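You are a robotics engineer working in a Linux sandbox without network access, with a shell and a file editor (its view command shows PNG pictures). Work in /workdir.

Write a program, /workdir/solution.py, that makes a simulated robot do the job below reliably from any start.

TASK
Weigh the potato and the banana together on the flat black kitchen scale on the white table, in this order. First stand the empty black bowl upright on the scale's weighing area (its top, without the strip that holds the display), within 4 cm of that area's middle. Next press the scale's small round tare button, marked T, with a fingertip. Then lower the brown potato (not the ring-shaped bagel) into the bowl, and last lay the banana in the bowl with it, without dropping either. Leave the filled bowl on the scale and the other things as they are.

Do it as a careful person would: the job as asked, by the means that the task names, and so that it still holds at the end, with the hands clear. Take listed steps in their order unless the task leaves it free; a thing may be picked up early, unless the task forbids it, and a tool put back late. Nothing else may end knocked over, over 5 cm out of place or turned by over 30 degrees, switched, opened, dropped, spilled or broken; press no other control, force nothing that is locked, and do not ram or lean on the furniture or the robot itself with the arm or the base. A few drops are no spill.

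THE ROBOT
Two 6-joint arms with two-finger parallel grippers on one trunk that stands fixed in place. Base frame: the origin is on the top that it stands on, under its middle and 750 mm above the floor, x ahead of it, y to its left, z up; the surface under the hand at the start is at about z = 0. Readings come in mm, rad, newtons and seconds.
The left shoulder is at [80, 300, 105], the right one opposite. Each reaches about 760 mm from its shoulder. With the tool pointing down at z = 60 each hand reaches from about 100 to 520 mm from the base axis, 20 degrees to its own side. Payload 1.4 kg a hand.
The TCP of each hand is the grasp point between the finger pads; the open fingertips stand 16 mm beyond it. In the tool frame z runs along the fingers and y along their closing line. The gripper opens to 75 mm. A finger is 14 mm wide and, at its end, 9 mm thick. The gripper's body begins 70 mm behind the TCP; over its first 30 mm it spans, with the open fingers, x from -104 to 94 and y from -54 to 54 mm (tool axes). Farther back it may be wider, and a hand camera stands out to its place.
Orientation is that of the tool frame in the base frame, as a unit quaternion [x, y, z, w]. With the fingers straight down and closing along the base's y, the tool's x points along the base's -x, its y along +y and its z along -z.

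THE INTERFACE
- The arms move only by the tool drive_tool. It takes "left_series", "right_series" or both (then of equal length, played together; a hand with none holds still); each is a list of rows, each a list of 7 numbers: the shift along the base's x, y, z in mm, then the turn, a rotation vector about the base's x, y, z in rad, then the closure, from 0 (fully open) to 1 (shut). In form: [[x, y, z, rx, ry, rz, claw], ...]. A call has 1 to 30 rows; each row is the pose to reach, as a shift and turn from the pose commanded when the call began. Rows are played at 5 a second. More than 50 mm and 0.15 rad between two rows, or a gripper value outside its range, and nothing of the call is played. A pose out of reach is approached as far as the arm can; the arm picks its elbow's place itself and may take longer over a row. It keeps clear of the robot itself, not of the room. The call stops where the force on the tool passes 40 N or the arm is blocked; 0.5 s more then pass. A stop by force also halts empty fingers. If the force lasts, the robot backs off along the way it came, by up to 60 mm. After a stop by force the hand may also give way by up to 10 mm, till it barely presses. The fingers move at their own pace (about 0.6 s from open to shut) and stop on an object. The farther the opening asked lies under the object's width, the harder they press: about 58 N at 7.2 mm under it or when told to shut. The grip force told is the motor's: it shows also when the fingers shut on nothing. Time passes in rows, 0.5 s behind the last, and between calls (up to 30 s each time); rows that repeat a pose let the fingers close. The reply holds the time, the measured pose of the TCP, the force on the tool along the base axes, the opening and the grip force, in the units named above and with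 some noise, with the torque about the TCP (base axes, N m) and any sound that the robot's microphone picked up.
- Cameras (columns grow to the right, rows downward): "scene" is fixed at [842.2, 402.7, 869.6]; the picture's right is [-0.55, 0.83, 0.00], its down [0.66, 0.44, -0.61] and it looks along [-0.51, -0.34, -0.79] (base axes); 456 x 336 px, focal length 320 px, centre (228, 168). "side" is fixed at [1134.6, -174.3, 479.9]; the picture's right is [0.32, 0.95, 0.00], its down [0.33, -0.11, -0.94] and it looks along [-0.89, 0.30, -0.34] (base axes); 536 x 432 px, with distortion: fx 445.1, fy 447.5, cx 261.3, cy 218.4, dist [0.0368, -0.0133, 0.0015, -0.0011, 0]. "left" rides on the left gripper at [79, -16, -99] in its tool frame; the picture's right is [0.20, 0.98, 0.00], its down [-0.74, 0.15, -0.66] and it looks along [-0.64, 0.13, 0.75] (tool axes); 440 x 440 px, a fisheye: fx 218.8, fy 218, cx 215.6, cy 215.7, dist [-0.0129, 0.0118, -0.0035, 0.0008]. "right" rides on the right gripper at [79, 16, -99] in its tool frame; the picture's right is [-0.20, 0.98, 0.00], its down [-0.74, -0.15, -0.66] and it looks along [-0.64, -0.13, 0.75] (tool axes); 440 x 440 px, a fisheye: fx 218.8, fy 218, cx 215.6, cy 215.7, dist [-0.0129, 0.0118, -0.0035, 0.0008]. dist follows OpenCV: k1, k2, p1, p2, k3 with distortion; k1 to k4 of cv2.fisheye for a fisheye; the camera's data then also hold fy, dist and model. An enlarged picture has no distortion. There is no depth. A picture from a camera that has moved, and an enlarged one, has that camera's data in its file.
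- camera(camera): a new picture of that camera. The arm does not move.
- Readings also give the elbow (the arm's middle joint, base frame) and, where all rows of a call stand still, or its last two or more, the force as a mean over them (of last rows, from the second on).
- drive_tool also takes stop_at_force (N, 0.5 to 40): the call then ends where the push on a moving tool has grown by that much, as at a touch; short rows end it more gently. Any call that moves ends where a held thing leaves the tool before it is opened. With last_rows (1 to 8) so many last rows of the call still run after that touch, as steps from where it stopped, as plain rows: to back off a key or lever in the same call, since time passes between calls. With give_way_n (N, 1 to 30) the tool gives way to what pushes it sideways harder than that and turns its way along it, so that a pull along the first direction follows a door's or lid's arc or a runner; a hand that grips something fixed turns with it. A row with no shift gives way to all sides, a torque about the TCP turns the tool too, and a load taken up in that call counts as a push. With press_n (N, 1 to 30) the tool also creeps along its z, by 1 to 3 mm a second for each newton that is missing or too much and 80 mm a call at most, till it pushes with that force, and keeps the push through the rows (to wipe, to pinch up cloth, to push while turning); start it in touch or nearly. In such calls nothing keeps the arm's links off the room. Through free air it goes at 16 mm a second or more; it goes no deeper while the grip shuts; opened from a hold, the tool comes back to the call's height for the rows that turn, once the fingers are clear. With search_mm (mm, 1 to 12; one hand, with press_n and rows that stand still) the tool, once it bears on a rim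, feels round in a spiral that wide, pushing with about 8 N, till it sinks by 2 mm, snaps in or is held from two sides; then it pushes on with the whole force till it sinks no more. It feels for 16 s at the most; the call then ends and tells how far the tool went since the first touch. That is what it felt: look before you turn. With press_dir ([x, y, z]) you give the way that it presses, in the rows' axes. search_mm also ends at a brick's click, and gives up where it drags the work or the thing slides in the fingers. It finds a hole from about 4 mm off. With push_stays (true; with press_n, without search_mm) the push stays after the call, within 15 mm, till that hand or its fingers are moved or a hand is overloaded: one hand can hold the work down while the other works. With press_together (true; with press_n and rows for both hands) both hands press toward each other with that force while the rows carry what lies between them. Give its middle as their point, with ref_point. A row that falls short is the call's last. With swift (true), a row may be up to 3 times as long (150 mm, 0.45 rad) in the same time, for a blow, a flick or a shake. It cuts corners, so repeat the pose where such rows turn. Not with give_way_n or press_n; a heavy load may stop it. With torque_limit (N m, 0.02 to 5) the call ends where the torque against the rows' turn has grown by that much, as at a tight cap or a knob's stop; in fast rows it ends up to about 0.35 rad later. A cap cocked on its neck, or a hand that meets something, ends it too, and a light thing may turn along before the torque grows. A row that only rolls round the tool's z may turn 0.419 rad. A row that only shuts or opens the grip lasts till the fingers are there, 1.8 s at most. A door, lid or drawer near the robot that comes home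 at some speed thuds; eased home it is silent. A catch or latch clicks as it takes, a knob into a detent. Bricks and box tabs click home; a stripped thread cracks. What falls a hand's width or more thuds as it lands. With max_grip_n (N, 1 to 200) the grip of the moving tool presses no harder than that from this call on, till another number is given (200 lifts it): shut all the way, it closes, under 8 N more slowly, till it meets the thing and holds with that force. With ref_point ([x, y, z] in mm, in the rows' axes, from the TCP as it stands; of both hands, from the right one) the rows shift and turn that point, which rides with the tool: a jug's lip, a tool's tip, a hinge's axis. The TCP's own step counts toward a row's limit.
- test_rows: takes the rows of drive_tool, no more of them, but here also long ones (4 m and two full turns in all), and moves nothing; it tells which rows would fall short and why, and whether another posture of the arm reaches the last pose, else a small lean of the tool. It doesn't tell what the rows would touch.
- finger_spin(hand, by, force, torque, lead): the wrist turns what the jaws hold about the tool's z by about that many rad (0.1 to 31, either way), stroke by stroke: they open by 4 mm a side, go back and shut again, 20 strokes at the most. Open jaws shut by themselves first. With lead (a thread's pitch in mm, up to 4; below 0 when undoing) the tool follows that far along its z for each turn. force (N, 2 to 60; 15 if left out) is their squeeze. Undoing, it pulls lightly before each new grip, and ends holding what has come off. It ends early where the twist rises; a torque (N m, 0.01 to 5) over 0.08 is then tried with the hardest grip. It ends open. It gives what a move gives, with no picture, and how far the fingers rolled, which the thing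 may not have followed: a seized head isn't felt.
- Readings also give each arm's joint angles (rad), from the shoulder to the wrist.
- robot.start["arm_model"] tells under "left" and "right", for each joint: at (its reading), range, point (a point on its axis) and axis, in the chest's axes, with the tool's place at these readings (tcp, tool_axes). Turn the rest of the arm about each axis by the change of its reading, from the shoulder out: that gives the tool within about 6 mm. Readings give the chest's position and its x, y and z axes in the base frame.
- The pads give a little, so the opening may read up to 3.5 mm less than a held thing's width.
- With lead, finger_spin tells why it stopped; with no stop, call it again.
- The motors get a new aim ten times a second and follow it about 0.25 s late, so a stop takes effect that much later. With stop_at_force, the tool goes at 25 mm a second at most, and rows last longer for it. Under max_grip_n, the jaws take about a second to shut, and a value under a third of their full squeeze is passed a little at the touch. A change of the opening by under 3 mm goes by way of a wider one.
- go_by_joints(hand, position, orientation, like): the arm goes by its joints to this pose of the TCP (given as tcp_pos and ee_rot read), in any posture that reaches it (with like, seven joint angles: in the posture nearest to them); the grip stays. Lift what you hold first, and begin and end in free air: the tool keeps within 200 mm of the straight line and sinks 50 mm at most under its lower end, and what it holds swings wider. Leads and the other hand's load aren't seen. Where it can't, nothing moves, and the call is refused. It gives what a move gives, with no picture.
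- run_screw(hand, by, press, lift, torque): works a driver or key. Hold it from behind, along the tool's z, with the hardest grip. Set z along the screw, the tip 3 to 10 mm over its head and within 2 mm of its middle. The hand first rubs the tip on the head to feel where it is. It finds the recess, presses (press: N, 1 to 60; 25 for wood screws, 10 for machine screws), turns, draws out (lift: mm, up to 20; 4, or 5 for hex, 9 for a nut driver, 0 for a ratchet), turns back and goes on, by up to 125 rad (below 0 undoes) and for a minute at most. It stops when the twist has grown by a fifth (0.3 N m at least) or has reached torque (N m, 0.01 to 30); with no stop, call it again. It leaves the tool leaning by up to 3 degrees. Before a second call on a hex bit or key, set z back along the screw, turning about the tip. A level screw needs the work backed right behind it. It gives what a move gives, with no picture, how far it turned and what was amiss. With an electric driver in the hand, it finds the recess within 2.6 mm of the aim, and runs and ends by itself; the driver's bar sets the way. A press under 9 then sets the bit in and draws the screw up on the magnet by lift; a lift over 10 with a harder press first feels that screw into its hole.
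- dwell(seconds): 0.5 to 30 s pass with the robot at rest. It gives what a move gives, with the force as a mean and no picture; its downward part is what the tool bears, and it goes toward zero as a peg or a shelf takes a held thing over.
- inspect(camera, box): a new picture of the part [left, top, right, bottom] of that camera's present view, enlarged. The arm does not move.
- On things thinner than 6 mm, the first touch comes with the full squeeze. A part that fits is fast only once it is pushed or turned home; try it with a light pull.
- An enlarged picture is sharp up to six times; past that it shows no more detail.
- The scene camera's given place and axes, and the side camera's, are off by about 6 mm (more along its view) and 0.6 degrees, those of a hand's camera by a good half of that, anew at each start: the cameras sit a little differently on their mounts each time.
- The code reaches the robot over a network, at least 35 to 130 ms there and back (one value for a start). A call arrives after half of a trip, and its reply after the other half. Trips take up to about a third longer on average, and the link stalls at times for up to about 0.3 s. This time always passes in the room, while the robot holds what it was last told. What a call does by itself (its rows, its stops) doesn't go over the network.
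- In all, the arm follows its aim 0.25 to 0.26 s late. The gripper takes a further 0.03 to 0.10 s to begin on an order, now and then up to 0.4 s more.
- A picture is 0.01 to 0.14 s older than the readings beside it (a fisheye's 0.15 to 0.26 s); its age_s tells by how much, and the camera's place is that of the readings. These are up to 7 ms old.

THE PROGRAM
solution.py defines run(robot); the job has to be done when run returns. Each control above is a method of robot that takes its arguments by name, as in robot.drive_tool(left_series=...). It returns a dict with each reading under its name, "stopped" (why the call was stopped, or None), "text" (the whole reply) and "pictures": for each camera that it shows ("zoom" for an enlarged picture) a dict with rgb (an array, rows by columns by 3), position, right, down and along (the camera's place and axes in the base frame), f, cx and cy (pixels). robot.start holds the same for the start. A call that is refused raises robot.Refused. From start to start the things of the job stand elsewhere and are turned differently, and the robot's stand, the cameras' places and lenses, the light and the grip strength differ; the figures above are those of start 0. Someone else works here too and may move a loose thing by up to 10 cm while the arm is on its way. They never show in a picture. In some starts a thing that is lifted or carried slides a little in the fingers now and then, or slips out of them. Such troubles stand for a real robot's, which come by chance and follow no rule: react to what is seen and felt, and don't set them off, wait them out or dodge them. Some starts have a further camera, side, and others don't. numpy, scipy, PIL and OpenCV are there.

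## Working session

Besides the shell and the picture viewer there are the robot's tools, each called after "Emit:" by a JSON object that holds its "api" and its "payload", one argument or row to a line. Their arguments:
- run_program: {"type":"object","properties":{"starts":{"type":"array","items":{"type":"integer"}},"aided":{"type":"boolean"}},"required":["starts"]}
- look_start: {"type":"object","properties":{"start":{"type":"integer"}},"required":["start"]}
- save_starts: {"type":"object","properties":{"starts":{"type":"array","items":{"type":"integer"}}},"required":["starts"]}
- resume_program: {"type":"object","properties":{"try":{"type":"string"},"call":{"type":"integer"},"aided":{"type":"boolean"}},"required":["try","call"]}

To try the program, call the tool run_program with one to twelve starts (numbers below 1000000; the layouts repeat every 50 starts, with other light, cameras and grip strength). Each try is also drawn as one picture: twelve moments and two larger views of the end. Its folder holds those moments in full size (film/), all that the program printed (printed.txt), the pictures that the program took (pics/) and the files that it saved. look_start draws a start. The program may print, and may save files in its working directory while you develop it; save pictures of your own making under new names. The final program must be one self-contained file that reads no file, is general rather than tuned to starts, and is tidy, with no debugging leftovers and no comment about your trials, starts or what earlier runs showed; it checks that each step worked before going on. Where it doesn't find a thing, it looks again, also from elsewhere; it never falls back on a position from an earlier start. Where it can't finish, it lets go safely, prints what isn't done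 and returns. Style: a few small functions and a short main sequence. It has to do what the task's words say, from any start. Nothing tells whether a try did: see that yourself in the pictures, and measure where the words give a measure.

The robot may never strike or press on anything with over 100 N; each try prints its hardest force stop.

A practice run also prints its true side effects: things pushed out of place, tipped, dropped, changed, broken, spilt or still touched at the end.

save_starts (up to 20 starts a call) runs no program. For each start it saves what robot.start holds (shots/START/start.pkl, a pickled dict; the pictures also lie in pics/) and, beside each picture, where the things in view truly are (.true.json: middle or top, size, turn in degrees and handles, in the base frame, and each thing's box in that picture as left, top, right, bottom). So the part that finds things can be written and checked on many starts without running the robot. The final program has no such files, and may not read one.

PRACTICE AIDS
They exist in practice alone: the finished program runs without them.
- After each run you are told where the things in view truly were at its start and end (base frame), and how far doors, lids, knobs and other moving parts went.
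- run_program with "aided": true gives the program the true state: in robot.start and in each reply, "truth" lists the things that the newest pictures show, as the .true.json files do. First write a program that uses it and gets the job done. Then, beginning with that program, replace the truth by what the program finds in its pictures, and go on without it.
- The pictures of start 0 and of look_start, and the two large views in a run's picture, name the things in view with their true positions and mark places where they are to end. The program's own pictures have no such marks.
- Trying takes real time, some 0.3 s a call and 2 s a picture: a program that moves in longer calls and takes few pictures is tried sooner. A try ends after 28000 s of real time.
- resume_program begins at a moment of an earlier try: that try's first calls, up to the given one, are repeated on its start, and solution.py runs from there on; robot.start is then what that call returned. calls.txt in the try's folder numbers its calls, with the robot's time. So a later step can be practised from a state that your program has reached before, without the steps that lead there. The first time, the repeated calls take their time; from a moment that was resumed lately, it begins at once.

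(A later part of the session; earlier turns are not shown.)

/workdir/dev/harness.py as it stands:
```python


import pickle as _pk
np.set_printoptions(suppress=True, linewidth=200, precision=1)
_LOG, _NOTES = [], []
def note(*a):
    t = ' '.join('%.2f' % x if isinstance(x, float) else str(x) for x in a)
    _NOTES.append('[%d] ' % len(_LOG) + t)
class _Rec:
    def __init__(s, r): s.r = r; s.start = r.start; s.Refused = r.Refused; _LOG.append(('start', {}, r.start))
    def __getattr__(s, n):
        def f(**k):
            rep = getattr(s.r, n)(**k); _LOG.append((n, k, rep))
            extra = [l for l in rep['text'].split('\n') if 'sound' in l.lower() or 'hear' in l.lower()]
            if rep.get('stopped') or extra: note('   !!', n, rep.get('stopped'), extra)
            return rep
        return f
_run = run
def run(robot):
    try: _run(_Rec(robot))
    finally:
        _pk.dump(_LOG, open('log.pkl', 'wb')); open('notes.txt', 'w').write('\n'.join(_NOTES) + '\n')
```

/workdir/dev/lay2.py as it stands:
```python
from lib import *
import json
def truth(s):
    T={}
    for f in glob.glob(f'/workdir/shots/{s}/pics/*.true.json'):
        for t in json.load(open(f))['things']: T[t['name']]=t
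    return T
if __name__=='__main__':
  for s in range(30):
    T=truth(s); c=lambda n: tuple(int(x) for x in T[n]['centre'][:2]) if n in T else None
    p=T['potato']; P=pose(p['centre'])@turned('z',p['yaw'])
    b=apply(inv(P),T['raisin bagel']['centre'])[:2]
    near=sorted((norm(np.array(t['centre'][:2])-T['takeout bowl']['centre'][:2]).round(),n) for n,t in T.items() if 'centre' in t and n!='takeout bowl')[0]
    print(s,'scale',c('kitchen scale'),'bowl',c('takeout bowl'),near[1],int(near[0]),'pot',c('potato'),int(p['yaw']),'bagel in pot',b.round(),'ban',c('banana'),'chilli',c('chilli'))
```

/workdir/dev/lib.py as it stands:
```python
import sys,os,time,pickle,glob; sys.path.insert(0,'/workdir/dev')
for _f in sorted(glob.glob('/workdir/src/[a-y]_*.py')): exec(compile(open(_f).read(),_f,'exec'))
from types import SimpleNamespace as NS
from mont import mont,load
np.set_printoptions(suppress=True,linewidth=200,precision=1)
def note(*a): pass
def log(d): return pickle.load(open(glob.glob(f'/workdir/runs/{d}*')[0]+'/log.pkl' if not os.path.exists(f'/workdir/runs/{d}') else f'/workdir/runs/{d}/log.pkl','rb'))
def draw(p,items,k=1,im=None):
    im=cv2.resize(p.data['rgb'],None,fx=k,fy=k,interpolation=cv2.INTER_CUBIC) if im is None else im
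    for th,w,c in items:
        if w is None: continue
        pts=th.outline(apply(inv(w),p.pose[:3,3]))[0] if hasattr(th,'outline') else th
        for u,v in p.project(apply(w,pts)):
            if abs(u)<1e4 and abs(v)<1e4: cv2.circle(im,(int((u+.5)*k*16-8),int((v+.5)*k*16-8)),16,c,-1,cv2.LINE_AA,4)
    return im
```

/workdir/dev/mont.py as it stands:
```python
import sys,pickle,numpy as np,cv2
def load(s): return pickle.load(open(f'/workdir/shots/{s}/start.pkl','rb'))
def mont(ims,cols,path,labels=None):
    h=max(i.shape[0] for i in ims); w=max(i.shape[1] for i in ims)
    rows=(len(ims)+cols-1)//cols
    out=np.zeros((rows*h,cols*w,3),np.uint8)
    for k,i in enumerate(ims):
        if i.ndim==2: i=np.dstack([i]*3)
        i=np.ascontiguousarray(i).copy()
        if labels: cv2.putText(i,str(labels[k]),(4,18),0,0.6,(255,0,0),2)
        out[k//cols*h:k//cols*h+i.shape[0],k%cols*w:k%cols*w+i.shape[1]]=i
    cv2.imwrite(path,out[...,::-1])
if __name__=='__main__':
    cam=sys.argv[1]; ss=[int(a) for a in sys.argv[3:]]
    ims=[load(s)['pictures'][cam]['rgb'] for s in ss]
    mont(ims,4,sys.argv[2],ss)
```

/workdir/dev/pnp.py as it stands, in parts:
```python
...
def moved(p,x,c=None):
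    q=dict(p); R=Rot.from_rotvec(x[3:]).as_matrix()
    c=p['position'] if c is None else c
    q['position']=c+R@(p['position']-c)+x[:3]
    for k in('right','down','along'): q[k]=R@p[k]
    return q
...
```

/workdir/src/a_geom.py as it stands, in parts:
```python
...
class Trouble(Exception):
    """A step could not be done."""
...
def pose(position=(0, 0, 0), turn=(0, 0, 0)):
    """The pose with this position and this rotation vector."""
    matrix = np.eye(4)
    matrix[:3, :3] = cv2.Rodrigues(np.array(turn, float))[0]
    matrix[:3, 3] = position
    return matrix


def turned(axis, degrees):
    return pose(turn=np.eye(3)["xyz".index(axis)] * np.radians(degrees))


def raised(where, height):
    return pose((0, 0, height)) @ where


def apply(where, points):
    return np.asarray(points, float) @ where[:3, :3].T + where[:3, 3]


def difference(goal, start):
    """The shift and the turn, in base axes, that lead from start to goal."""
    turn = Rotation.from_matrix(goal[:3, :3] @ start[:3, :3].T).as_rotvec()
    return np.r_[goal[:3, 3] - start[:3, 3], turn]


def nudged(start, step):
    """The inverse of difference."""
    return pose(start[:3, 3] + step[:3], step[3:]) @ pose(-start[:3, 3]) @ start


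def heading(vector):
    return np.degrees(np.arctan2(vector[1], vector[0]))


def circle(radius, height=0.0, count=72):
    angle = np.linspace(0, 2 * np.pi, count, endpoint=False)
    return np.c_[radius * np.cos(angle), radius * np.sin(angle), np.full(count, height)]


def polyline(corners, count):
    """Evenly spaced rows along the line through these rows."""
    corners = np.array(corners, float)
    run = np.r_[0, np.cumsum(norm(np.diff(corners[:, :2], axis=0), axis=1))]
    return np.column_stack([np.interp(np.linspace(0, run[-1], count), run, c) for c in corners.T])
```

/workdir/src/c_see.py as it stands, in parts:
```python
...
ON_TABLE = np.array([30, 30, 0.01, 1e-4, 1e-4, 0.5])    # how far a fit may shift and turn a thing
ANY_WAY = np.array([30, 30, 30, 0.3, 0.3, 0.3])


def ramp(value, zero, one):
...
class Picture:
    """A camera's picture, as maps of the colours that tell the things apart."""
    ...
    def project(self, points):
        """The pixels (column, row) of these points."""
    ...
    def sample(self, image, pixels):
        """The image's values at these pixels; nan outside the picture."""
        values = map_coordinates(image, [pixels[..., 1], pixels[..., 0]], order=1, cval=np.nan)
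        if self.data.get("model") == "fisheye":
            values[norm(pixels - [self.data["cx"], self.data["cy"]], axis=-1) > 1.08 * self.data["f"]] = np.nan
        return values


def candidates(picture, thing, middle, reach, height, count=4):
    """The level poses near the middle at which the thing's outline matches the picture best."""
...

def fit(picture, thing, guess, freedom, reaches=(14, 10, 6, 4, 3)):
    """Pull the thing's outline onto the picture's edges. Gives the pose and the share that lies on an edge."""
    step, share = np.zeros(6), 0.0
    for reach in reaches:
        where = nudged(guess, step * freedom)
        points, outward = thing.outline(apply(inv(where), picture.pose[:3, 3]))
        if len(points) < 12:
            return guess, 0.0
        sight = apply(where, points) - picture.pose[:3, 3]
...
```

View /workdir/view/a.png

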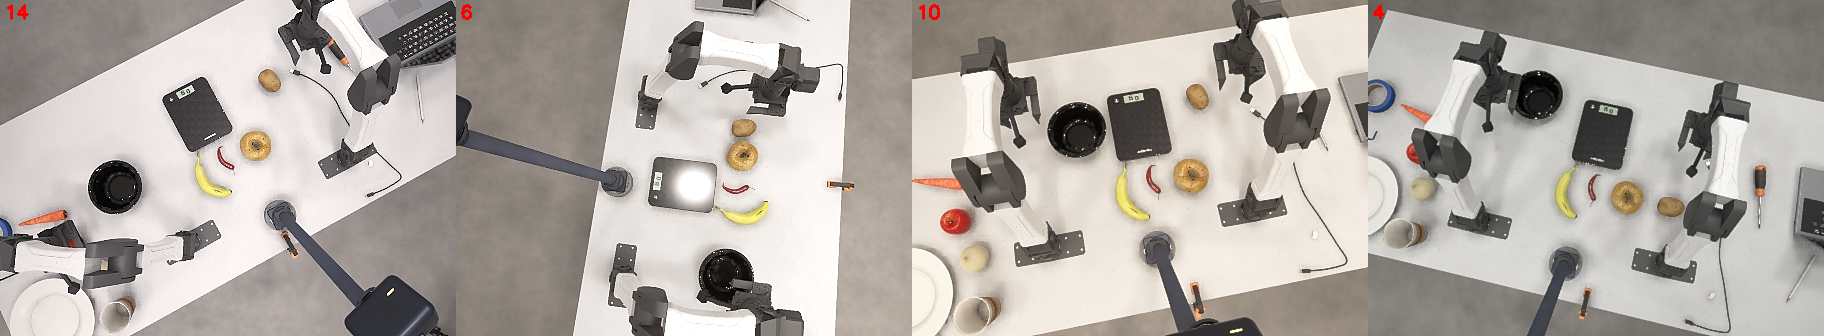

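```bash
cd /workdir && python3 - <<'E'
import re
a=open('src/a_geom.py').read()
a=a.replace('''def difference(goal, start):''','''def carried(where, balls):
    """Balls (rows of x, y, z, radius) moved by this pose."""
    return np.c_[apply(where, balls[:, :3]), balls[:, 3]]


def bottom(balls):
    return np.min(balls[:, 2] - balls[:, 3])


def distance(first, second):
    return norm(first[:3, 3] - second[:3, 3])


def difference(goal, start):''')
open('src/a_geom.py','w').write(a)
E
cat > src/b_things.py <<'E'


# ---------------------------------------------------------------- the things

# All in the thing's own frame: outline(eye) gives the points of its outline as
# seen from the eye and the outward direction at each; balls make up its body;
# turns are the ways it may lie. least is the share of the outline that must show.
Thing = namedtuple("Thing", "name colour outline balls height turns least")

PAN_MIDDLE = np.array([-18.0, 0.0, 0.0])        # from the middle of the scale's top
DISPLAY_MIDDLE = np.array([86.0, 0.0, 0.0])
BUTTON_TOP = np.array([86.0, 55.0, 3.0])
BOWL_RADIUS = 85.5
BOWL_INSIDE = polyline([(0, -63), (48, -63), (54, -59), (58, -50), (62, -30), (69, -10), (75, 0), (85.5, 0)], 60)
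BOWL_BALLS = np.c_[np.r_[circle(50, -70, 16), circle(BOWL_RADIUS, 0, 16)], np.zeros(32)]
POTATO_BALLS = np.c_[circle(1, 0, 16) * [18.5, 6.5, 0], np.full(16, 24.0)]
BANANA_BALLS = polyline([                       # from the blossom end to the stem
    (-67, -35, 0, 7), (-62, -29, 0, 11), (-52, -17, 0, 14.3), (-41, -7, 0, 16.3),
    (-28, 1, 0, 17.7), (-14, 7, 0, 18.5), (0, 10.5, 0, 18.5), (16, 9.5, 0, 18),
    (31, 6, 0, 17.4), (45, 0, 0, 16.7), (58, -7, 0, 14.2), (65, -10, 0, 10),
    (72, -14, 0, 6), (83, -24, 0, 4.5), (94, -34, 0, 4)], 40)


def box_outline(length, width, corner, count):
    spread = np.linspace(-1, 1, count)
    rows = [(x, s * width / 2, 0, 0, s, 0) for x in spread * (length / 2 - corner) for s in (1, -1)]
    rows += [(s * length / 2, y, 0, s, 0, 0) for y in spread * (width / 2 - corner) for s in (1, -1)]
    return np.hsplit(np.array(rows), 2)


def free_edge(points, outward, eye, undercut):
    """Of a top edge, the part that is not seen against the thing's own side."""
    free = ((eye - points) * outward).sum(1) < undercut * (eye[2] - points[:, 2])
    return points[free], outward[free]


def scale_outline(eye):
    edge, outward = free_edge(*box_outline(220, 170, 24, 18), eye, 0.03)
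    window, inward = box_outline(24, 60, 4, 8)
    return np.r_[edge, window + DISPLAY_MIDDLE], np.r_[outward, -inward]


def bowl_outline(eye):
    return free_edge(circle(BOWL_RADIUS, -3), circle(1), eye, 0.35)


def balls_outline(balls):
    def outline(eye):
        sight = balls[:, :3] - eye
        reach = norm(sight, axis=1, keepdims=True)
        sight, sine = sight / reach, np.minimum(balls[:, 3:] / reach, 0.99)
        first = np.cross(sight, [0.6, 0.8, 0.01])
        first /= norm(first, axis=1, keepdims=True)
        ring = circle(1, 0, 40)[:, :, None, None]
        outward = ring[:, 0] * first + ring[:, 1] * np.cross(sight, first)
        rays = sight * np.sqrt(1 - sine ** 2) + outward * sine
        depth = (np.arcsin(sine.T) - np.arccos(np.clip(rays @ sight.T, -1, 1))) * reach.T
        seen = depth.max(-1) < 0.1
        points, outward = (eye + rays * reach * np.sqrt(1 - sine ** 2))[seen], outward[seen]
        once = np.unique(np.floor(points / 5), axis=0, return_index=True)[1]
        return points[once], outward[once]
    return outline


def turns(span, step, flips=(0,)):
    return [turned("z", yaw) @ turned("x", flip) for yaw in range(0, span, step) for flip in flips]


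SCALE = Thing("scale", "not green", scale_outline, None, 18.0, turns(360, 5), 0.55)
BOWL = Thing("bowl", "dark", bowl_outline, BOWL_BALLS, 70.0, turns(1, 1), 0.45)
POTATO = Thing("potato", "brown", balls_outline(POTATO_BALLS), POTATO_BALLS, 24.0, turns(180, 15), 0.68)
BANANA = Thing("banana", "yellow", balls_outline(BANANA_BALLS), BANANA_BALLS, 17.5, turns(360, 8, (0, 180)), 0.55)
E
python3 - <<'E'
c=open('/workdir/src/c_see.py').read()
c=c.replace('''ANY_WAY = np.array([30, 30, 30, 0.3, 0.3, 0.3])
''','''ANY_WAY = np.array([30, 30, 30, 0.3, 0.3, 0.3])
IN_HAND = np.array([5, 2, 5, 0.06, 0.2, 0.04])          # about the TCP, in the tool's axes
''')
old=c[c.index('def fit('):]
new='''def edges_near(picture, thing, where, reach):
    """For the outline's points: the strongest edge across it, the normal in pixels, and whether that edge is sharp."""
    eye = apply(inv(where), picture.pose[:3, 3])
    points, outward = thing.outline(eye)
    up = points - eye if thing.colour in ("brown", "yellow") else np.array([[0, 0, 1]])
    pixels, out, along = (picture.project(apply(where, points + offset))
                          for offset in (0, outward, np.cross(outward, up / norm(up, axis=1, keepdims=True))))
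    out, along = out - pixels, along - pixels
    normal = along[:, ::-1] * [1, -1] / (norm(along, axis=1, keepdims=True) + 1e-9)
    normal *= np.sign((normal * out).sum(1, keepdims=True))
    per_mm = max(np.median(norm(along, axis=1)), 0.6) if len(points) else 1.0
    probe = pixels[:, None] + np.linspace(-reach, reach, 81)[:, None] * per_mm * normal[:, None]
    inside, outside = (picture.sample(picture.maps[thing.colour], probe + s * normal[:, None]) for s in (-1, 1))
    fall = np.nan_to_num(inside - outside)
    return points, probe[np.arange(len(points)), fall.argmax(1)], normal / per_mm, fall.max(1) > 0.12


def fit(picture, thing, guess, freedom, pivot=None):
    """Pull the thing's outline onto the picture's edges. Gives the pose and the share that lies on an edge."""
    pivot = pose(guess[:3, 3]) if pivot is None else pivot

    def placed(trial):
        return pivot @ pose(*np.split(trial * freedom, 2)) @ inv(pivot) @ guess

    def misses(trial):
        return ((picture.project(apply(placed(trial), points)) - edges) * normals).sum(1)[sharp]

    step = np.zeros(6)
    for reach in (14, 10, 6, 4, 3):
        points, edges, normals, sharp = edges_near(picture, thing, placed(step), reach)
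        if sharp.sum() < 8:
            return guess, 0.0
        step = least_squares(lambda trial: np.r_[misses(trial), trial], step, loss="cauchy", f_scale=reach / 4).x
    return placed(step), np.sum(abs(misses(step)) < (2.5 if thing.colour in ("brown", "yellow") else 1.2)) / len(points)


def find(picture, thing, middle, reach, height=None, freedom=ON_TABLE):
    """The thing's pose near the middle, or None where too little of it shows."""
    guesses = candidates(picture, thing, middle, reach, height or thing.height)
    fits = [fit(picture, thing, guess, freedom) for guess in guesses]
    where, share = max(fits, key=lambda found: found[1], default=(None, 0.0))
    note("find", thing.name, np.sort([f[1] for f in fits])[::-1] * 100 // 1, where is not None and where[:3, 3])
    return where if share > thing.least else None
'''
c=c.replace(old,new)
open('/workdir/src/c_see.py','w').write(c)
E
cat > src/d_arm.py <<'E'


# ---------------------------------------------------------------- the arms

JOINTS = [0, 1, 3, 4, 5, 6]     # the readings list a seventh joint that does not move
OPEN = 75.0
SQUEEZE = 20.0                  # N
CLEAR = 102.0                   # the height above which a hand passes everything on the table
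FINGERS_DOWN = turned("y", 180)
# Sections of a finger in the tool frame: z, least x, greatest x, thickness.
FINGER = np.array([(16, -6, 6, 4), (8, -10, 7, 7), (0, -13, 8, 9), (-10, -19, 10, 12), (-20, -25, 12, 15),
                   (-30, -33, 13, 18), (-40, -45, 15, 21), (-48, -62, 17, 24), (-56, -92, 18, 26)], float)
BODY_AND_CAMERA = [*itertools.product((-104, -60, -20, 20), (-54, 0, 54), (-72,)),
                   *itertools.product((64, 94), (-31, 31), (-84, -114))]


def hand_balls(gap, margin=0.0):
    """The gripper with its fingers this far apart, as balls in the tool frame."""
    points = [(x, side * (gap / 2 + y), z) for z, least, greatest, thickness in FINGER
              for x in np.linspace(least, greatest, 3) for y in (0, thickness) for side in (1, -1)]
    return np.array([(*point, margin) for point in points + BODY_AND_CAMERA])


class Arm:
    """One arm. Its poses are true ones: the readings, less the errors that calibrate finds."""

    def __init__(self, robot, side):
        self.robot, self.side, self.reply = robot, side, robot.start
        model, chest = robot.start["arm_model"][side], np.array(robot.start["chest position"])
        self.rest, self.limits, self.axes, self.pivots = (
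            np.array(model[key])[JOINTS] for key in ("at", "range", "axis", "point"))
        self.pivots += chest
        self.rest_tool = pose(chest + model["tcp"], Rotation.from_matrix(np.transpose(model["tool_axes"])).as_rotvec())
        self.mount = inv(self.read_tool()) @ Picture(robot.start["pictures"][side]).pose
        self.errors = np.zeros(8)       # of the six joints, and of the foot in x and y
        self.gap = OPEN
        self.load = np.zeros((0, 4))    # the balls of what it holds, in the tool frame
        self.taken_at = None

    def read(self, name):
        return np.array(self.reply[f"{self.side}_{name}"])

    def read_tool(self):
        return pose(self.read("tcp_pos"), Rotation.from_quat(self.read("ee_rot")).as_rotvec())

    def angles(self):
        return self.read("joint angles")[JOINTS]

    def forward(self, angles, errors):
        """The tool's pose at these joint readings, and how it changes with each."""
        frame, lines = pose((*errors[6:], 0)), []
        for axis, pivot, angle in zip(self.axes, self.pivots, angles + errors[:6] - self.rest):
            lines.append((frame[:3, :3] @ axis, apply(frame, pivot)))
            joint = pose(turn=axis * angle)
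            joint[:3, 3] = pivot - joint[:3, :3] @ pivot
            frame = frame @ joint
        tool = frame @ self.rest_tool
        axes, pivots = np.swapaxes(lines, 0, 1)
        return tool, np.c_[np.cross(axes, tool[:3, 3] - pivots), axes].T

    def tool(self):
        return self.forward(self.angles(), self.errors)[0]

    def bearing(self, point):
        return heading(np.asarray(point)[:2] - self.pivots[0, :2])

    def solve(self, goal):
        """The joint readings that give this pose, and how far (rad) they stay from the arm's limits."""
        bearing, weight = self.bearing(goal[:3, 3]), np.array([1, 1, 1, 200, 200, 200])
        roll = (bearing - heading(-goal[:3, 0]) + 180) % 360 - 180
        angles = np.array([np.radians(bearing) * self.axes[0, 2], 0.43, 1.3, 1.2, np.pi / 2,
                           -np.radians(roll) * self.axes[5, 2]])
        for _ in range(16):
            tool, slopes = self.forward(angles, self.errors)
            miss, slopes = difference(goal, tool) * weight, slopes * weight[:, None]
            if norm(miss) < 0.1:
                return angles, min(np.min(angles - self.limits[:, 0]), np.min(self.limits[:, 1] - angles))
            step = np.linalg.solve(slopes.T @ slopes + 20 * np.eye(6), slopes.T @ miss)
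            angles += step * min(1, 0.6 / abs(step).max())
        return angles, -1.0

    def strain(self, goal):
        """A cost for nearing the joints' limits, the arm's own foot or the trunk; infinite out of reach."""
        margin = self.solve(goal)[1]
        hand = apply(goal, BODY_AND_CAMERA)[:, :2]
        room = min(norm(hand - self.pivots[0, :2], axis=1).min() - 30, norm(hand, axis=1).min())
        return np.inf if margin < 0.06 else 80 * max(0, 0.25 - margin) + max(0, 80 - room)

    def leaned(self, goal, degrees):
        """The pose with the fingers swung away from the arm's foot."""
        axis = apply(turned("z", self.bearing(goal[:3, 3])), (0, -np.radians(degrees), 0))
        return nudged(goal, np.r_[0, 0, 0, axis])

    def above(self, goal, floor):
        """The pose, raised till hand and load are over this height, and leaned as little as the arm needs."""
        for degrees in range(0, 64, 4):
            where = self.leaned(goal, degrees)
            where = raised(where, max(0, floor - bottom(carried(where, np.r_[hand_balls(self.gap), self.load]))))
            if self.solve(where)[1] > 0.08:
                return where
        raise Trouble(f"the {self.side} arm does not reach {goal[:3, 3].round()}")

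    def hovering(self, point, roll=0.0):
        return self.above(pose(point) @ turned("z", self.bearing(point) + roll) @ FINGERS_DOWN, 0)

    def path(self, first, goal, pace):
        """The readings of poses on the straight way from these joint readings to the goal, pace mm apart."""
        last, start = self.solve(goal)[0], self.forward(first, self.errors)[0]

        def waypoint(part):
            true, read = (self.forward(first + part * (last - first), e)[0] for e in (self.errors, np.zeros(8)))
            read[:3, 3] += start[:3, 3] + part * (goal[:3, 3] - start[:3, 3]) - true[:3, 3]
            return read

        turn = sum(norm(difference(waypoint(p + 0.2), waypoint(p))[3:]) for p in np.arange(0, 1, 0.2))
        count = 1 + int(max(distance(goal, start) / pace, turn / (pace / 280)))
        return [waypoint(part) for part in np.arange(count + 1) / count]

    def rows(self, path):
        rows = [[*map(float, difference(where, path[0])), 1 - self.gap / OPEN] for where in path[1:]]
        return {f"{self.side}_series": rows}

    def passes(self, goals):
        """Whether the robot can take the hand through these poses without meeting itself."""
        path, angles = [self.read_tool()], self.angles()
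        for goal in goals:
            path += self.path(angles, goal, 200)[1:]
            angles = self.solve(goal)[0]
        text = self.robot.test_rows(**self.rows(path[:31]))["text"]
        note("passes", self.side, len(path), text[:150])
        return "would fall short" not in text

    def go(self, goal, pace=30.0, **options):
        """Move the TCP in a straight line. Gives whether a touch ended the move, where options ask for that."""
        path = self.path(self.angles(), goal, pace)
        path.append(path[-1])
        for start in range(0, len(path) - 1, 20):
            self.reply = self.robot.drive_tool(**self.rows(path[start:start + 21]), **options)
            if len(self.load) and self.read("opening") < 2:
                self.load = self.load[:0]
                raise Trouble(f"the {self.side} hand has lost its load")
            if self.reply["stopped"]:
                if "stop_at_force" in options:
                    return True
                raise Trouble(self.reply["stopped"])
        if distance(goal, self.tool()) > 20:
            raise Trouble(f"the {self.side} hand did not get to {goal[:3, 3].round()}")
        return False

    def settle(self, goal, pace=20.0):
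        """Go there, and make up for what the soft joints leave."""
        for _ in range(3):
            self.go(goal, pace)
            if distance(goal, self.tool()) < 1.5:
                break

    def lower(self, goal, force=10.0):
        """Ease the hand to the goal or against what comes first. Friction can pass for a touch, so it tries on."""
        for _ in range(3):
            before = self.tool()
            self.go(goal, 5.0, stop_at_force=force)
            if min(distance(self.tool(), goal), distance(self.tool(), before)) < 2:
                break
        note("lower", difference(goal, self.tool())[:3], self.read("contact_force"))

    def travel(self, goal, floor=CLEAR):
        """Go up, across and down."""
        for waypoint in (self.above(self.tool(), floor), self.above(goal, floor), goal):
            if norm(difference(waypoint, self.tool()) * [1, 1, 1, 200, 200, 200]) > 6:
                self.go(waypoint, 20.0 if len(self.load) else 30.0)

    def grip(self, gap):
        self.gap = min(gap, OPEN)
        self.reply = self.robot.drive_tool(**self.rows([np.eye(4)] * 5), max_grip_n=SQUEEZE)

    def release(self, room):
        """Open by this much, and draw the fingers back."""
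        self.load = self.load[:0]
        self.grip(self.read("opening") + room)
        self.go(self.above(self.tool() @ pose((0, 0, -30)), 0), 8.0)
        self.travel(self.above(self.tool(), CLEAR + 20))
        self.grip(OPEN)

    def park(self):
        foot = self.pivots[0]
        self.travel(self.hovering((foot[0] + 205, foot[1] + 145 * np.sign(foot[1]), 150)), CLEAR + 25)

    def look(self):
        picture = Picture(self.robot.camera(camera=self.side)["pictures"][self.side])
        picture.pose = self.tool() @ self.mount
        return picture


# ---------------------------------------------------------------- calibration

def fingertips(arm, pictures):
    """The open fingers' tips in the tool frame and their pixels in these pictures, as far as they stand out."""
    light, found = np.max([picture.light for picture in pictures], axis=0), []
    offsets = np.arange(-20, 20, 0.25)
    for side in (1, -1):
        corner = np.array([5.9, side * (OPEN / 2 + 2), 15.5])
        expected = pictures[0].project(apply(pictures[0].pose @ inv(arm.mount), corner))
        window = pictures[0].sample(light, expected + np.dstack(np.meshgrid(offsets, offsets)))
        dark = window < np.percentile(window, [3, 70]) @ [0.55, 0.45]
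        labels = cv2.connectedComponents(dark.astype(np.uint8))[1]
        rows, columns = np.nonzero(labels == np.bincount(labels[-1], minlength=2)[1:].argmax() + 1)
        if len(rows) and rows.min() > 8 and np.ptp(columns[rows < rows.min() + 24]) < 48:
            found.append((corner, expected + [offsets[columns[rows <= rows.min() + 4]].mean(), offsets[rows.min()]]))
    return found


def solve_errors(arm, scale, views, tips):
    """Find the joints' errors and the camera's true seat. Views are (angles, picture, the scale's pose in it)."""
    corners = np.array([(x, y, 0) for x in (-100, 100) for y in (-80, 80)])
    spread = np.r_[0.017, [0.03] * 5, 9, 9, [3.5] * 3, [0.005] * 3]

    def misses(trial):
        errors, seat = np.split(trial * spread, [8])
        mount, rows = nudged(arm.mount, seat), [trial]
        for angles, picture, seen in views:
            camera = arm.forward(angles, errors)[0] @ mount
            rows.append(0.5 * (apply(camera @ inv(picture.pose) @ seen, corners) - apply(scale, corners)))
        rows += [2 * (picture.project(apply(picture.pose @ inv(mount), tip)) - pixel) for tip, pixel in tips]
        return np.concatenate([row.ravel() for row in rows])

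    solution = least_squares(misses, np.zeros(14), loss="soft_l1", f_scale=3)
    errors, seat = np.split(solution.x * spread, [8])
    return errors, nudged(arm.mount, seat), np.sqrt(np.mean(solution.fun[14:] ** 2))


def calibrate(arm, scale):
    """Look at the scale from several sides to learn how far the hand truly is from its readings."""
    pictures, views, bearing = [arm.look()], [], arm.bearing(scale[:3, 3])
    for roll in (-55, 0, 55, 28, -28):
        arm.travel(arm.hovering(apply(pose(scale[:3, 3]) @ turned("z", bearing + roll), (45, 0, 95)), roll), 90)
        pictures.append(arm.look())
        seen = find(pictures[-1], SCALE, scale[:3, 3], 60, freedom=ANY_WAY)
        if seen is not None and norm(difference(seen, scale)[3:]) < 0.25:
            views.append((arm.angles(), pictures[-1], seen))
        if len(views) >= 3:
            errors, mount, miss = solve_errors(arm, scale, views, fingertips(arm, pictures))
            note("calib", arm.side, len(fingertips(arm, pictures)), miss, np.degrees(errors[:6]), errors[6:], mount[:3, 3])
            if miss < 2:
                arm.errors, arm.mount = errors, mount
                return True
    return False
E
```

```text
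(no output)
```

```bash
cd /workdir && cat > src/e_plan.py <<'E'


# ---------------------------------------------------------------- planning

BACK = pose((0, 0, -65))                                # from a grasp to where the hand looks before it
RIM_PINCH = pose((77, 0, -9)) @ turned("y", 18)         # on the bowl's rim, along its wall
BANANA_WAIST = pose((28, 6.7, 0)) @ turned("z", -15)
# The banana is longer than the bowl is wide: its blossom end goes down beside the potato, its stem over the rim.
BANANA_BED = pose((28, 17, 0)) @ turned("z", -42) @ turned("y", -30) @ turned("x", 15)
BOWL_SPOT = PAN_MIDDLE + (-8, -5, 0)                    # leaves more room at the button

Plan = namedtuple("Plan", "arm grasp drop_off")


def cheapest(options, extra):
    """Of the (cost, item) options, the cheapest when extra(item, allowance) adds a (cost, result)."""
    best = (np.inf, None)
    for cost, item in sorted(options, key=lambda option: option[0]):
        if cost >= best[0]:
            break
        more, result = extra(item, best[0] - cost)
        if cost + more < best[0]:
            best = (cost + more, result)
    return best


def overlap(table, balls):
    """How far these balls must rise to be clear of the bowl on the scale and the potato in it."""
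    balls = carried(inv(table.bowl), balls)
    gaps = [norm(balls[:, None, :2], axis=2) - BOWL_INSIDE[:, 0]]
    under = np.c_[BOWL_INSIDE[:, 1], np.zeros(len(BOWL_INSIDE))]
    if table.potato is not None:
        potato = carried(inv(table.bowl) @ table.potato, POTATO_BALLS)
        gaps.append(norm(balls[:, None, :2] - potato[:, :2], axis=2))
        under = np.r_[under, potato[:, 2:]]
    square = (balls[:, 3:] + under[:, 1]) ** 2 - np.hstack(gaps) ** 2
    return np.max(np.where(square > 0, under[:, 0] + np.sqrt(abs(square)) - balls[:, 2:3], -np.inf))


def grasps(thing, where):
    """Tool poses that take the thing, each with a cost."""
    if thing is BOWL:
        for side, roll, lean in itertools.product(range(0, 360, 15), (90, -90), (0, -15, 15)):
            pinch = where @ turned("z", side) @ RIM_PINCH @ turned("z", roll)
            yield abs(lean) / 3, pinch @ turned("y", lean) @ FINGERS_DOWN
        return
    waist = where @ BANANA_WAIST if thing is BANANA else where
    for roll, lean, tilt in itertools.product((0, 180), (0, -15, -30, 15), (0, -10, 10, -20, 20)):
        grasp = pose(waist[:3, 3]) @ turned("z", heading(waist[:3, 0]) + roll)
        grasp = grasp @ turned("y", lean) @ turned("x", tilt) @ FINGERS_DOWN
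        too_low = where[2, 3] - thing.height + 4 - bottom(carried(grasp, hand_balls(OPEN)))
        yield abs(lean) / 6 + abs(tilt), grasp @ pose((0, 0, max(0, too_low) / grasp[2, 2]))


def beds(table, thing, arm, hold):
    """Tool poses, each with a cost, that bring a fruit held like this over a good place in the bowl."""
    if thing is POTATO:
        for turn, offset, yaw, lean in itertools.product((0, -20, 20), (15, 12, 8, 0), (90, -90), range(0, 40, 12)):
            place = table.bowl @ turned("z", table.aside + turn) @ pose((offset, 0, 0)) @ turned("z", yaw)
            yield abs(turn) / 3 + 15 - offset + lean / 8, arm.leaned(place @ hold, lean)
        return
    bed = BANANA_BED if hold[2, 2] < 0 else np.diag([1, -1, 1, 1]) @ BANANA_BED @ np.diag([1, 1, -1, 1])
    for turn, outward, lean in itertools.product(range(0, 360, 10), (1.0, 0.75, 1.15), (0, 12, 24)):
        place = table.bowl @ turned("z", turn) @ pose(bed[:3, 3] * (outward - 1)) @ bed
        yield lean / 4 + abs(outward - 1) * 10, arm.leaned(place @ hold, lean)


def drop_offs(table, thing, arm, hold):
    """Tool poses that set the thing down, each with a cost. hold is the tool's pose in the thing's frame."""
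    if thing is BOWL:
        spot = raised(pose(apply(table.scale, BOWL_SPOT)), BOWL.height)
        return [(abs(yaw) / 15, spot @ turned("z", yaw) @ hold) for yaw in range(-180, 180, 15)]
    fruit, hand, options = carried(inv(hold), thing.balls), hand_balls(width(thing) + 7, 1.5), []
    for cost, tool in beds(table, thing, arm, hold):
        touch, near, knock = (overlap(table, carried(tool, balls)) for balls in (fruit, fruit + (0, 0, 0, 2.5), hand))
        height = (tool @ inv(hold))[2, 3] + max(near, knock) - table.bowl[2, 3] + BOWL.height
        options.append((cost + height + 2 * max(0, knock - touch), raised(tool, max(touch, knock))))
    return options


def width(thing):
    return {BOWL.name: 12.0, POTATO.name: 61.0, BANANA.name: 35.0}[thing.name]


def best_drop_off(table, thing, arm, hold):
    def strain(tool, _):
        return arm.strain(tool) + (arm.strain(raised(tool, 40)) if thing is BOWL else 0), tool

    options = drop_offs(table, thing, arm, hold)
    cost, tool = cheapest(options, strain)
    return cost - {BOWL.name: 0, POTATO.name: 31, BANANA.name: 55}[thing.name], tool


def plan_move(table, thing, where):
    """The arm and the grasp that serve best both to take the thing and to set it down."""
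    def finish(item, allowance):
        arm, grasp = item
        cost, drop_off = best_drop_off(table, thing, arm, inv(where) @ grasp)
        if cost >= allowance:
            return np.inf, None
        route = [arm.above(grasp, CLEAR), grasp, arm.above(grasp, CLEAR), arm.above(drop_off, CLEAR), drop_off]
        return (cost, Plan(arm, grasp, drop_off)) if arm.passes(route) else (np.inf, None)

    options = [(cost + arm.strain(grasp) + norm(grasp[:2, 3] - arm.pivots[0, :2]) / 25, (arm, grasp))
               for arm in table.arms for cost, grasp in grasps(thing, where)]
    cost, plan = cheapest(options, finish)
    if plan is None:
        raise Trouble(f"no arm can bring the {thing.name} from {where[:2, 3].round()} to its place")
    note("plan", thing.name, plan.arm.side, cost, plan.grasp[:3, 3], plan.grasp[:3, 2] * 57, plan.drop_off[:3, 3], plan.drop_off[:3, 2] * 57)
    return plan


def presses(table, arm):
    """Tool poses with the shut fingers' tip on the button, each with a cost that grows near the bowl."""
    button, hand = apply(table.scale, BUTTON_TOP), hand_balls(0)[:, :3]
    corners = np.array([(x, y, 16) for x in (-5, 5) for y in (-3, 3)])
    for roll, lean, tilt in itertools.product(range(-105, 120, 15), (-12, 0, 12, 24), (-24, -12, 0, 12, 24)):
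        tool = turned("z", arm.bearing(button)) @ turned("y", -lean) @ turned("x", tilt)
        tool = tool @ turned("z", roll) @ FINGERS_DOWN
        tip = apply(tool, corners)
        tool[:3, 3] = button - np.r_[np.average(tip[:, :2], axis=0, weights=np.exp(-tip[:, 2])), tip[:, 2].min()]
        x, y, z = apply(inv(table.bowl) @ tool, hand).T
        room = np.hypot(np.maximum(np.hypot(x, y) - BOWL_RADIUS, 0), np.maximum(z, 0)).min()
        if room > 6:
            yield 2 * max(0, 22 - room) + np.hypot(lean, tilt) / 3 + abs(roll) / 30, tool


def plan_press(table):
    def finish(item, allowance):
        arm, tool = item
        cost = arm.strain(tool) + arm.strain(raised(tool, 15))
        return (cost, item) if cost < allowance and arm.passes([arm.above(tool, CLEAR), tool]) else (np.inf, None)

    options = [(cost + norm(tool[:2, 3] - arm.pivots[0, :2]) / 25, (arm, tool))
               for arm in table.arms for cost, tool in presses(table, arm)]
    cost, choice = cheapest(options, finish)
    if choice is None:
        raise Trouble("no arm gets at the tare button")
    note("press", choice[0].side, cost, choice[1][:3, 3], choice[1][:3, 2] * 57, heading(-choice[1][:3, 0]))
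    return choice
E
cat > dev/tplan.py <<'E'
from lay2 import *
import lib
lib.note=lambda *a: print('   ',*[('%.1f'%x if isinstance(x,float) else x) for x in a]) if a[0]!='passes' else None
class R:
    def __init__(s,st): s.start=st; s.n=0
    def test_rows(s,**k): s.n+=1; return {'text':'ok'}
for s in map(int,sys.argv[1:]):
    st=load(s); T=truth(s); r=R(st); print('start',s)
    P=Picture(st['pictures']['scene'])
    q=lib.note; lib.note=lambda *a:None
    sc=find(P,SCALE,(330,0),300); ban=find(P,BANANA,(330,0),300); lib.note=q
    tb=NS(arms=[Arm(r,h) for h in('left','right')],scale=sc,bowl=None,potato=None)
    t=time.time()
    pl=plan_move(tb,BOWL,pose((*T['takeout bowl']['centre'][:2],70))); tb.bowl=raised(pose(apply(sc,BOWL_SPOT)),70); t1=time.time()
    plan_press(tb); t2=time.time()
    pl=plan_move(tb,BANANA,ban); bed=pl.drop_off@inv(pl.grasp)@ban; tb.aside=heading(bed[:3,0]-bed[:3,1]); t3=time.time()
    w=pose(T['potato']['centre'])@turned('z',T['potato']['yaw'])
    pl=plan_move(tb,POTATO,w); p=pl.drop_off@inv(pl.grasp)@w; t4=time.time(); print('      potato at',(inv(tb.bowl)@p)[:3,3],'aside',round(tb.aside))
    tb.potato=pose((*p[:2,3],49))@turned('z',heading(p[:3,0]))
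    pl=plan_move(tb,BANANA,ban); bed=pl.drop_off@inv(pl.grasp)@ban; print('      banana at',(inv(tb.bowl)@bed)[:3,3],'times',np.diff([t,t1,t2,t3,t4,time.time()]),r.n)
E
cd dev; python3 tplan.py 0 6 8 22
```

```text
start 0
    plan bowl left 13.6 [399. 327.  61.] [ 17.6  -0.  -54.2] [308.4  19.   79. ] [ 17.6  -0.  -54.2]
    press left 27.2 [495.6  80.9  37.5] [  5.  -15.8 -54.5] 31.3
    plan banana left 16.0 [202.  116.8  20. ] [  0.  -0. -57.] [397.4  58.7  89.9] [ 25.5  20.2 -46.8]
    plan potato right 18.1 [ 314. -204.   24.] [  0.  -0. -57.] [399.9  15.2  52.3] [  8.7   8.1 -55.8]
      potato at [ 14.5  -3.9 -35.7] aside -15
    plan banana left 21.3 [202.  116.8  20. ] [  0.  -0. -57.] [411.5  60.3  97.9] [ 25.2  18.4 -47.7]
      banana at [ 5.  32.4 -7.7] times [2.1 0.7 2.1 0.9 6.4] 5
start 6
    plan bowl right 10.3 [ 315.6 -272.9   61. ] [ 17.    4.6 -54.2] [182.8  -9.   79. ] [ 17.    4.6 -54.2]
    press left 18.8 [143.5 -48.4  37.5] [ 11.5   2.8 -55.8] -91.0
    plan banana right 27.9 [427.7 -82.5  21. ] [ 14.7  -0.8 -55.1] [216.2  16.5  91.1] [-17.7   9.8 -53.3]
    plan potato left 24.7 [405. 239.  24.] [  0.   0. -57.] [257.8  18.9  49.6] [  0.  -0. -57.]
      potato at [  0.7   8.  -38.4] aside 85
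    plan banana right 40.9 [428.7 -82.5  20. ] [  0.  -0. -57.] [203.8  11.2  99.7] [-28.6  12.6 -47.7]
      banana at [-35.1 -13.7  -5.9] times [1.9 0.4 2.  1.  6.3] 10
start 8
    plan bowl right 12.1 [ 341.3 -185.5   61. ] [ 15.3   8.8 -54.2] [181.1  77.   79. ] [ 15.3   8.8 -54.2]
    press left 16.4 [134.3  55.8  38. ] [ 14.7  -7.6 -54.5] -57.7
    plan banana left 27.5 [421.9  20.4  21. ] [ 14.7  -0.9 -55.1] [260.3 154.8  91.2] [ 12.7  15.8 -53.3]
    plan potato left 26.7 [244.3 331.6  27. ] [ -6.4   7.6 -56.1] [261.7 111.7  52. ] [  9.6  -2.5 -56.1]
      potato at [ 14.5  -3.8 -38.9] aside -15
    plan banana left 36.3 [419.9  18.7  27.7] [ 15.1   9.  -54.2] [249.4 162.8  99.3] [  4.7  14.4 -55. ]
      banana at [-11.9  30.5 -14.6] times [1.8 0.4 1.9 1.1 7. ] 12
start 22
    plan bowl left 8.2 [264. 312.  61.] [ 17.6  -0.  -54.2] [318.   86.1  79. ] [ 17.6  -0.  -54.2]
    press left 26.4 [504.4 148.5  37.5] [  7.1 -15.  -54.5] 39.2
    plan banana left 19.0 [217.4 181.6  21. ] [-14.7   0.8 -55.1] [407.5 125.4  93.8] [ 13.6  17.3 -52.6]
    plan potato right 23.3 [ 318. -197.   24.] [  0.  -0. -57.] [409.4  82.1  55.7] [ 15.6  17.1 -52.1]
      potato at [ 14.5  -4.  -32.3] aside -15
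    plan banana left 25.8 [216.5 181.7  20. ] [  0.  -0. -57.] [421.1 127.3  98.1] [ 25.2  18.4 -47.7]
      banana at [ 5.  32.4 -7.5] times [1.8 0.7 1.3 1.7 5.2] 6
```

```bash
cd /workdir && cat > src/f_steps.py <<'E'


# ---------------------------------------------------------------- finding and checking

ATTEMPTS = 4


class Table:
    """The robot, and what it knows of the things on the table."""

    def __init__(self, robot):
        self.robot = robot
        self.arms = [Arm(robot, side) for side in ("left", "right")]
        self.scale = None
        self.bowl = self.potato = None      # their poses, once they are on the scale
        self.aside = 0.0                    # the direction in which the potato makes room for the banana

    def look(self, camera):
        return Picture(self.robot.camera(camera=camera)["pictures"][camera])

    def ground(self, point):
        x, y, _ = apply(inv(self.scale), point)
        return SCALE.height if abs(x) < 110 and abs(y) < 85 else 0.0

    def park(self, but=None):
        for arm in self.arms:
            if arm is not but:
                arm.park()


def views_of_table(table):
    """Pictures from the fixed cameras, then from the hands."""
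    for camera in ("scene", "scene", "side"):
        if camera in table.robot.start["pictures"]:
            table.park()
            yield table.look(camera)
    for (x, y), arm in itertools.product([(400, 130), (420, 330), (270, 380), (270, 140), (330, 500)], table.arms):
        table.park(but=arm)
        arm.travel(arm.hovering((x, y * np.sign(arm.pivots[0, 1]), 160)))
        yield arm.look()


def sightings(table, thing):
    """Where the thing seems to be, in one view after another."""
    for picture in views_of_table(table):
        where = find(picture, thing, (330, 0), 560)
        if where is not None:
            yield where
    raise Trouble(f"the {thing.name} is not found")


def look_into_bowl(table, arm):
    """A picture from over the scale, in which the bowl's place is taken anew."""
    middle = apply(table.scale, PAN_MIDDLE)
    table.park(but=arm)
    arm.travel(arm.hovering(middle + (0, 0, 125)))
    picture = arm.look()
    table.bowl = find(picture, BOWL, middle, 70, SCALE.height + BOWL.height)
    return picture


def bowl_is_on_pan(table):
    off = np.inf if table.bowl is None else norm((table.bowl[:3, 3] - apply(table.scale, PAN_MIDDLE))[:2])
    note("bowl off", off)
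    return off < 32


def shows_in_bowl(table, picture, fruit):
    """Whether enough of the fruit's colour shows within the rim."""
    if table.bowl is None:
        return False
    disc = np.concatenate([circle(radius, 0, 3 * radius) for radius in range(2, 72, 2)])
    area = 4 * np.nansum(picture.sample(picture.maps[fruit.colour], picture.project(apply(table.bowl, disc))))
    note("area", fruit.name, area)
    return area > 400


def display_ink(picture, scale):
    return None


# ---------------------------------------------------------------- handling

def approach(table, thing, where):
    """Bring a hand to just before the thing, following it if it has been moved. Gives the plan and its pose."""
    for _ in range(ATTEMPTS):
        where = pose((*where[:2, 3], table.ground(where[:3, 3]) + thing.height)) @ pose(-where[:3, 3]) @ where
        plan = plan_move(table, thing, where)
        table.park(but=plan.arm)
        plan.arm.travel(plan.arm.above(plan.grasp @ BACK, 0))
        seen = find(plan.arm.look(), thing, where[:3, 3], 130, where[2, 3])
        if seen is None:
            return None
        if thing is POTATO and seen[:3, 0] @ where[:3, 0] < 0:
            seen = seen @ turned("z", 180)
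        note("seen", difference(seen, where)[:3], np.degrees(difference(seen, where)[3:]))
        if distance(seen, where) < 18 and norm(difference(seen, where)[3:]) < 0.25:
            return plan._replace(grasp=seen @ inv(where) @ plan.grasp), seen
        where = seen
    return None


def pick_up(table, thing):
    """Take the thing. Gives the arm that has it, and the tool's pose in the thing's frame."""
    (arm, grasp, _), where = next(filter(None, (approach(table, thing, guess) for guess in sightings(table, thing))))
    arm.settle(arm.above(grasp @ pose((0, 0, -35)), 0))
    arm.lower(grasp, 15.0)
    arm.grip(0)
    note("gripped", arm.read("opening"), arm.read("grip_force"))
    if abs(arm.read("opening") - width(thing)) > 9:
        raise Trouble(f"the grip on the {thing.name} is not good")
    arm.taken_at = arm.tool()
    hold = inv(where) @ arm.taken_at
    arm.load = carried(inv(hold), thing.balls)
    arm.go(arm.above(arm.taken_at, where[2, 3] - thing.height + 30), 10.0)
    return arm, hold


def measure_hold(arm, thing, hold):
    """Look how the thing sits in the fingers now."""
    seen, share = fit(arm.look(), thing, arm.tool() @ inv(hold), IN_HAND, arm.tool())
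    change = difference(inv(arm.tool()) @ seen, inv(hold))
    note("in hand", share, change[:3], np.degrees(change[3:]), arm.read("opening"))
    if share > 0.3:
        hold = inv(seen) @ arm.tool()
        arm.load = carried(inv(hold), thing.balls)
    return hold


def aim(table, thing, arm, hold):
    drop_off = best_drop_off(table, thing, arm, hold)[1]
    if drop_off is None:
        raise Trouble(f"the {thing.name} sits too badly in the hand")
    return drop_off


def set_down(table, thing, arm, hold):
    """Carry the thing to its place, lower it till it rests, and let go."""
    floor = 52.0 if thing is BOWL else CLEAR
    hold = measure_hold(arm, thing, hold)
    drop_off = aim(table, thing, arm, hold)
    arm.travel(arm.above(drop_off, floor), floor)
    if thing is not BOWL:
        hold = measure_hold(arm, thing, hold)
        drop_off = aim(table, thing, arm, hold)
        arm.travel(arm.above(drop_off, floor), floor)
    arm.settle(arm.above(raised(drop_off, 22), 0), 12.0)
    arm.lower(raised(drop_off, -2))
    note("placed", thing.name, (arm.tool() @ inv(hold))[:3, 3])
    arm.look()
    arm.release(30 if thing is BOWL else 9)


def recover(table):
    """Put back what a hand still holds, and open the hands."""
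    for arm in table.arms:
        if len(arm.load):
            arm.travel(arm.above(raised(arm.taken_at, 15), 0))
            arm.lower(arm.taken_at)
        if arm.gap < OPEN:
            arm.release(20)


def attempts(table, action):
    """Do the action again and again, tidying up after each that goes wrong."""
    for _ in range(ATTEMPTS):
        try:
            action()
        except Trouble as trouble:
            print(f"{trouble}; trying again")
            recover(table)
        yield


def nearest_arm(table):
    return min(table.arms, key=lambda arm: distance(arm.tool(), table.scale))


def bring(table, thing):
    set_down(table, thing, *pick_up(table, thing))


# ---------------------------------------------------------------- the job

def find_scale(table):
    for table.scale in sightings(table, SCALE):
        for arm in table.arms:
            table.park(but=arm)
            if not calibrate(arm, table.scale):
                break
        else:
            return


def place_bowl(table):
    for _ in attempts(table, lambda: bring(table, BOWL)):
        look_into_bowl(table, nearest_arm(table))
        if bowl_is_on_pan(table):
            return
    raise Trouble("the bowl does not stand on the scale")


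def press_tare(table):
    arm, press = plan_press(table)
    table.park(but=arm)
    arm.grip(0)
    arm.travel(arm.above(raised(press, 35), 0))
    picture = arm.look()
    seen, share = fit(picture, SCALE, table.scale, ON_TABLE)
    note("scale at press", share, difference(seen, table.scale)[:3])
    zoom(table)
    arm.settle(raised(press, 12))
    touched = arm.go(raised(press, -6), 3.0, stop_at_force=12.0)
    note("pressed", touched, difference(arm.tool(), press)[:3], arm.read("contact_force"))
    arm.go(arm.above(raised(press, 35), 0))
    arm.look()
    zoom(table)
    arm.release(OPEN)


def zoom(table):
    picture = Picture(table.robot.start["pictures"]["scene"])
    pixels = picture.project(apply(table.scale, circle(70) + DISPLAY_MIDDLE))
    return table.robot.inspect(camera="scene", box=[int(v) for v in (*pixels.min(0), *pixels.max(0))])


def add_fruit(table, fruit):
    for _ in attempts(table, lambda: bring(table, fruit)):
        picture = look_into_bowl(table, nearest_arm(table))
        if not bowl_is_on_pan(table):
            raise Trouble("the bowl has left its place")
        if shows_in_bowl(table, picture, fruit):
            return picture
    raise Trouble(f"the {fruit.name} is not in the bowl")


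def add_potato(table):
    banana = next(sightings(table, BANANA))
    plan = plan_move(table, BANANA, banana)
    bed = plan.drop_off @ inv(plan.grasp) @ banana
    table.aside = heading(bed[:3, 0] - bed[:3, 1])
    picture = add_fruit(table, POTATO)
    table.potato = find(picture, POTATO, table.bowl[:3, 3], 40, table.bowl[2, 3] + BOWL_INSIDE[0, 1] + POTATO.height)


def add_banana(table):
    picture = add_fruit(table, BANANA)
    shows_in_bowl(table, picture, POTATO)


def run(robot):
    table = Table(robot)
    steps = [(find_scale, "find the scale"), (place_bowl, "stand the bowl on the scale"), (press_tare, "tare"),
             (add_potato, "put the potato in the bowl"), (add_banana, "lay the banana in the bowl")]
    try:
        while steps:
            steps[0][0](table)
            steps.pop(0)
        print("Done: the potato and the banana are in the tared bowl on the scale.")
    except (Trouble, robot.Refused) as trouble:
        print(f"{trouble}. Not done: {', '.join(name for _, name in steps)}.")
        recover(table)
    table.park()
E
cat > dev/build.sh <<'E'
#!/bin/bash
cd /workdir; cat src/[a-y]_*.py "$@" dev/harness.py > solution.py; python3 -m py_compile solution.py
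E
python3 - <<'E'
p='/workdir/src/d_arm.py'; s=open(p).read()
s=s.replace('''        foot = self.pivots[0]
        self.travel(self.hovering((foot[0] + 205, foot[1] + 145 * np.sign(foot[1]), 150)), CLEAR + 25)
''','''        foot = self.pivots[0]
        home = self.hovering((foot[0] + 205, foot[1] + 145 * np.sign(foot[1]), 150))
        if distance(home, self.tool()) > 30:
            self.travel(home, CLEAR + 25)
''')
open(p,'w').write(s)
E
dev/build.sh
```

```text
(no output)
```

Emit:
{"api": "run_program", "payload": {
  "starts": [0],
  "aided": true
}}

```text
start 0: the program ran to its end; ended at 303 s after 147 calls; force stops 0; side effects: none; picture: runs/007_start0/film.png
truly, at the start (base frame, mm): takeout bowl middle [476.0, 327.0, 35.0], turned 170.0 degrees; kitchen scale pan top [412.0, 30.0, 18.0], turned 90.0 degrees; kitchen scale tare button middle [516.0, 85.0, 19.0], slid to -0.0 (shut 0.0, open 2.0); potato middle [314.0, -204.0, 24.0], turned 154.0 degrees; banana middle [205.0, 108.0, 16.0]; wide usb plug middle [404.0, -338.0, 3.0], turned 40.0 degrees; cross screwdriver middle [340.0, -510.0, 15.0], turned -172.0 degrees; raisin bagel middle [240.0, -93.0, 19.0]; kitchen scale middle [430.0, 30.0, 9.0], turned 90.0 degrees; chilli middle [241.0, 22.0, 9.0], turned 180.0 degrees; long usb cable middle [112.0, -420.0, 2.0]; carrot middle [360.0, 650.0, 16.0], turned -105.0 degrees; apple middle [230.0, 590.0, 33.0], turned -150.0 degrees; laptop power button middle [280.0, -629.0, 9.0], slid to -0.0 (shut 0.0, open 2.0); onion middle [120.0, 550.0, 39.0], turned -170.0 degrees
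truly, at the end (base frame, mm): takeout bowl middle [419.0, 36.0, 53.0], turned -163.0 degrees; kitchen scale pan top [412.0, 30.0, 18.0], turned 90.0 degrees; kitchen scale tare button middle [516.0, 85.0, 19.0], slid to -0.0 (shut 0.0, open 2.0); potato middle [439.0, 39.0, 46.0], turned -106.0 degrees; banana middle [410.0, 69.0, 61.0]; cross screwdriver middle [340.0, -510.0, 15.0], turned -172.0 degrees; apple middle [230.0, 590.0, 33.0], turned -150.0 degrees; wide usb plug middle [404.0, -338.0, 3.0], turned 40.0 degrees; long usb cable middle [112.0, -420.0, 2.0]; carrot middle [360.0, 650.0, 16.0], turned -105.0 degrees; laptop power button middle [280.0, -629.0, 9.0], slid to -0.0 (shut 0.0, open 2.0); pencil middle [114.0, -670.0, 4.0], turned 156.0 degrees; paper cup middle [-20.0, 530.0, 56.0], turned 180.0 degrees; laptop lid middle [212.0, -795.0, 121.0], turned to 108.1 degrees (shut 0.0, open 125.0); raisin bagel middle [240.0, -93.0, 19.0]; laptop middle [357.0, -795.0, 8.0], turned 90.0 degrees
truly, parts that move: kitchen scale tare button slides from 0 (shut) to 2 (open) mm: -0 at the start, -0 to 1.9 on the way, -0 at the end; laptop power button slides from 0 (shut) to 2 (open) mm: -0 at the start, -0 to -0 on the way, -0 at the end; laptop lid turns from 0 (shut) to 125 (open) degrees: 108.1 at the start, 108.1 to 108.1 on the way, 108.1 at the end
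Done: the potato and the banana are in the tared bowl on the scale.
```

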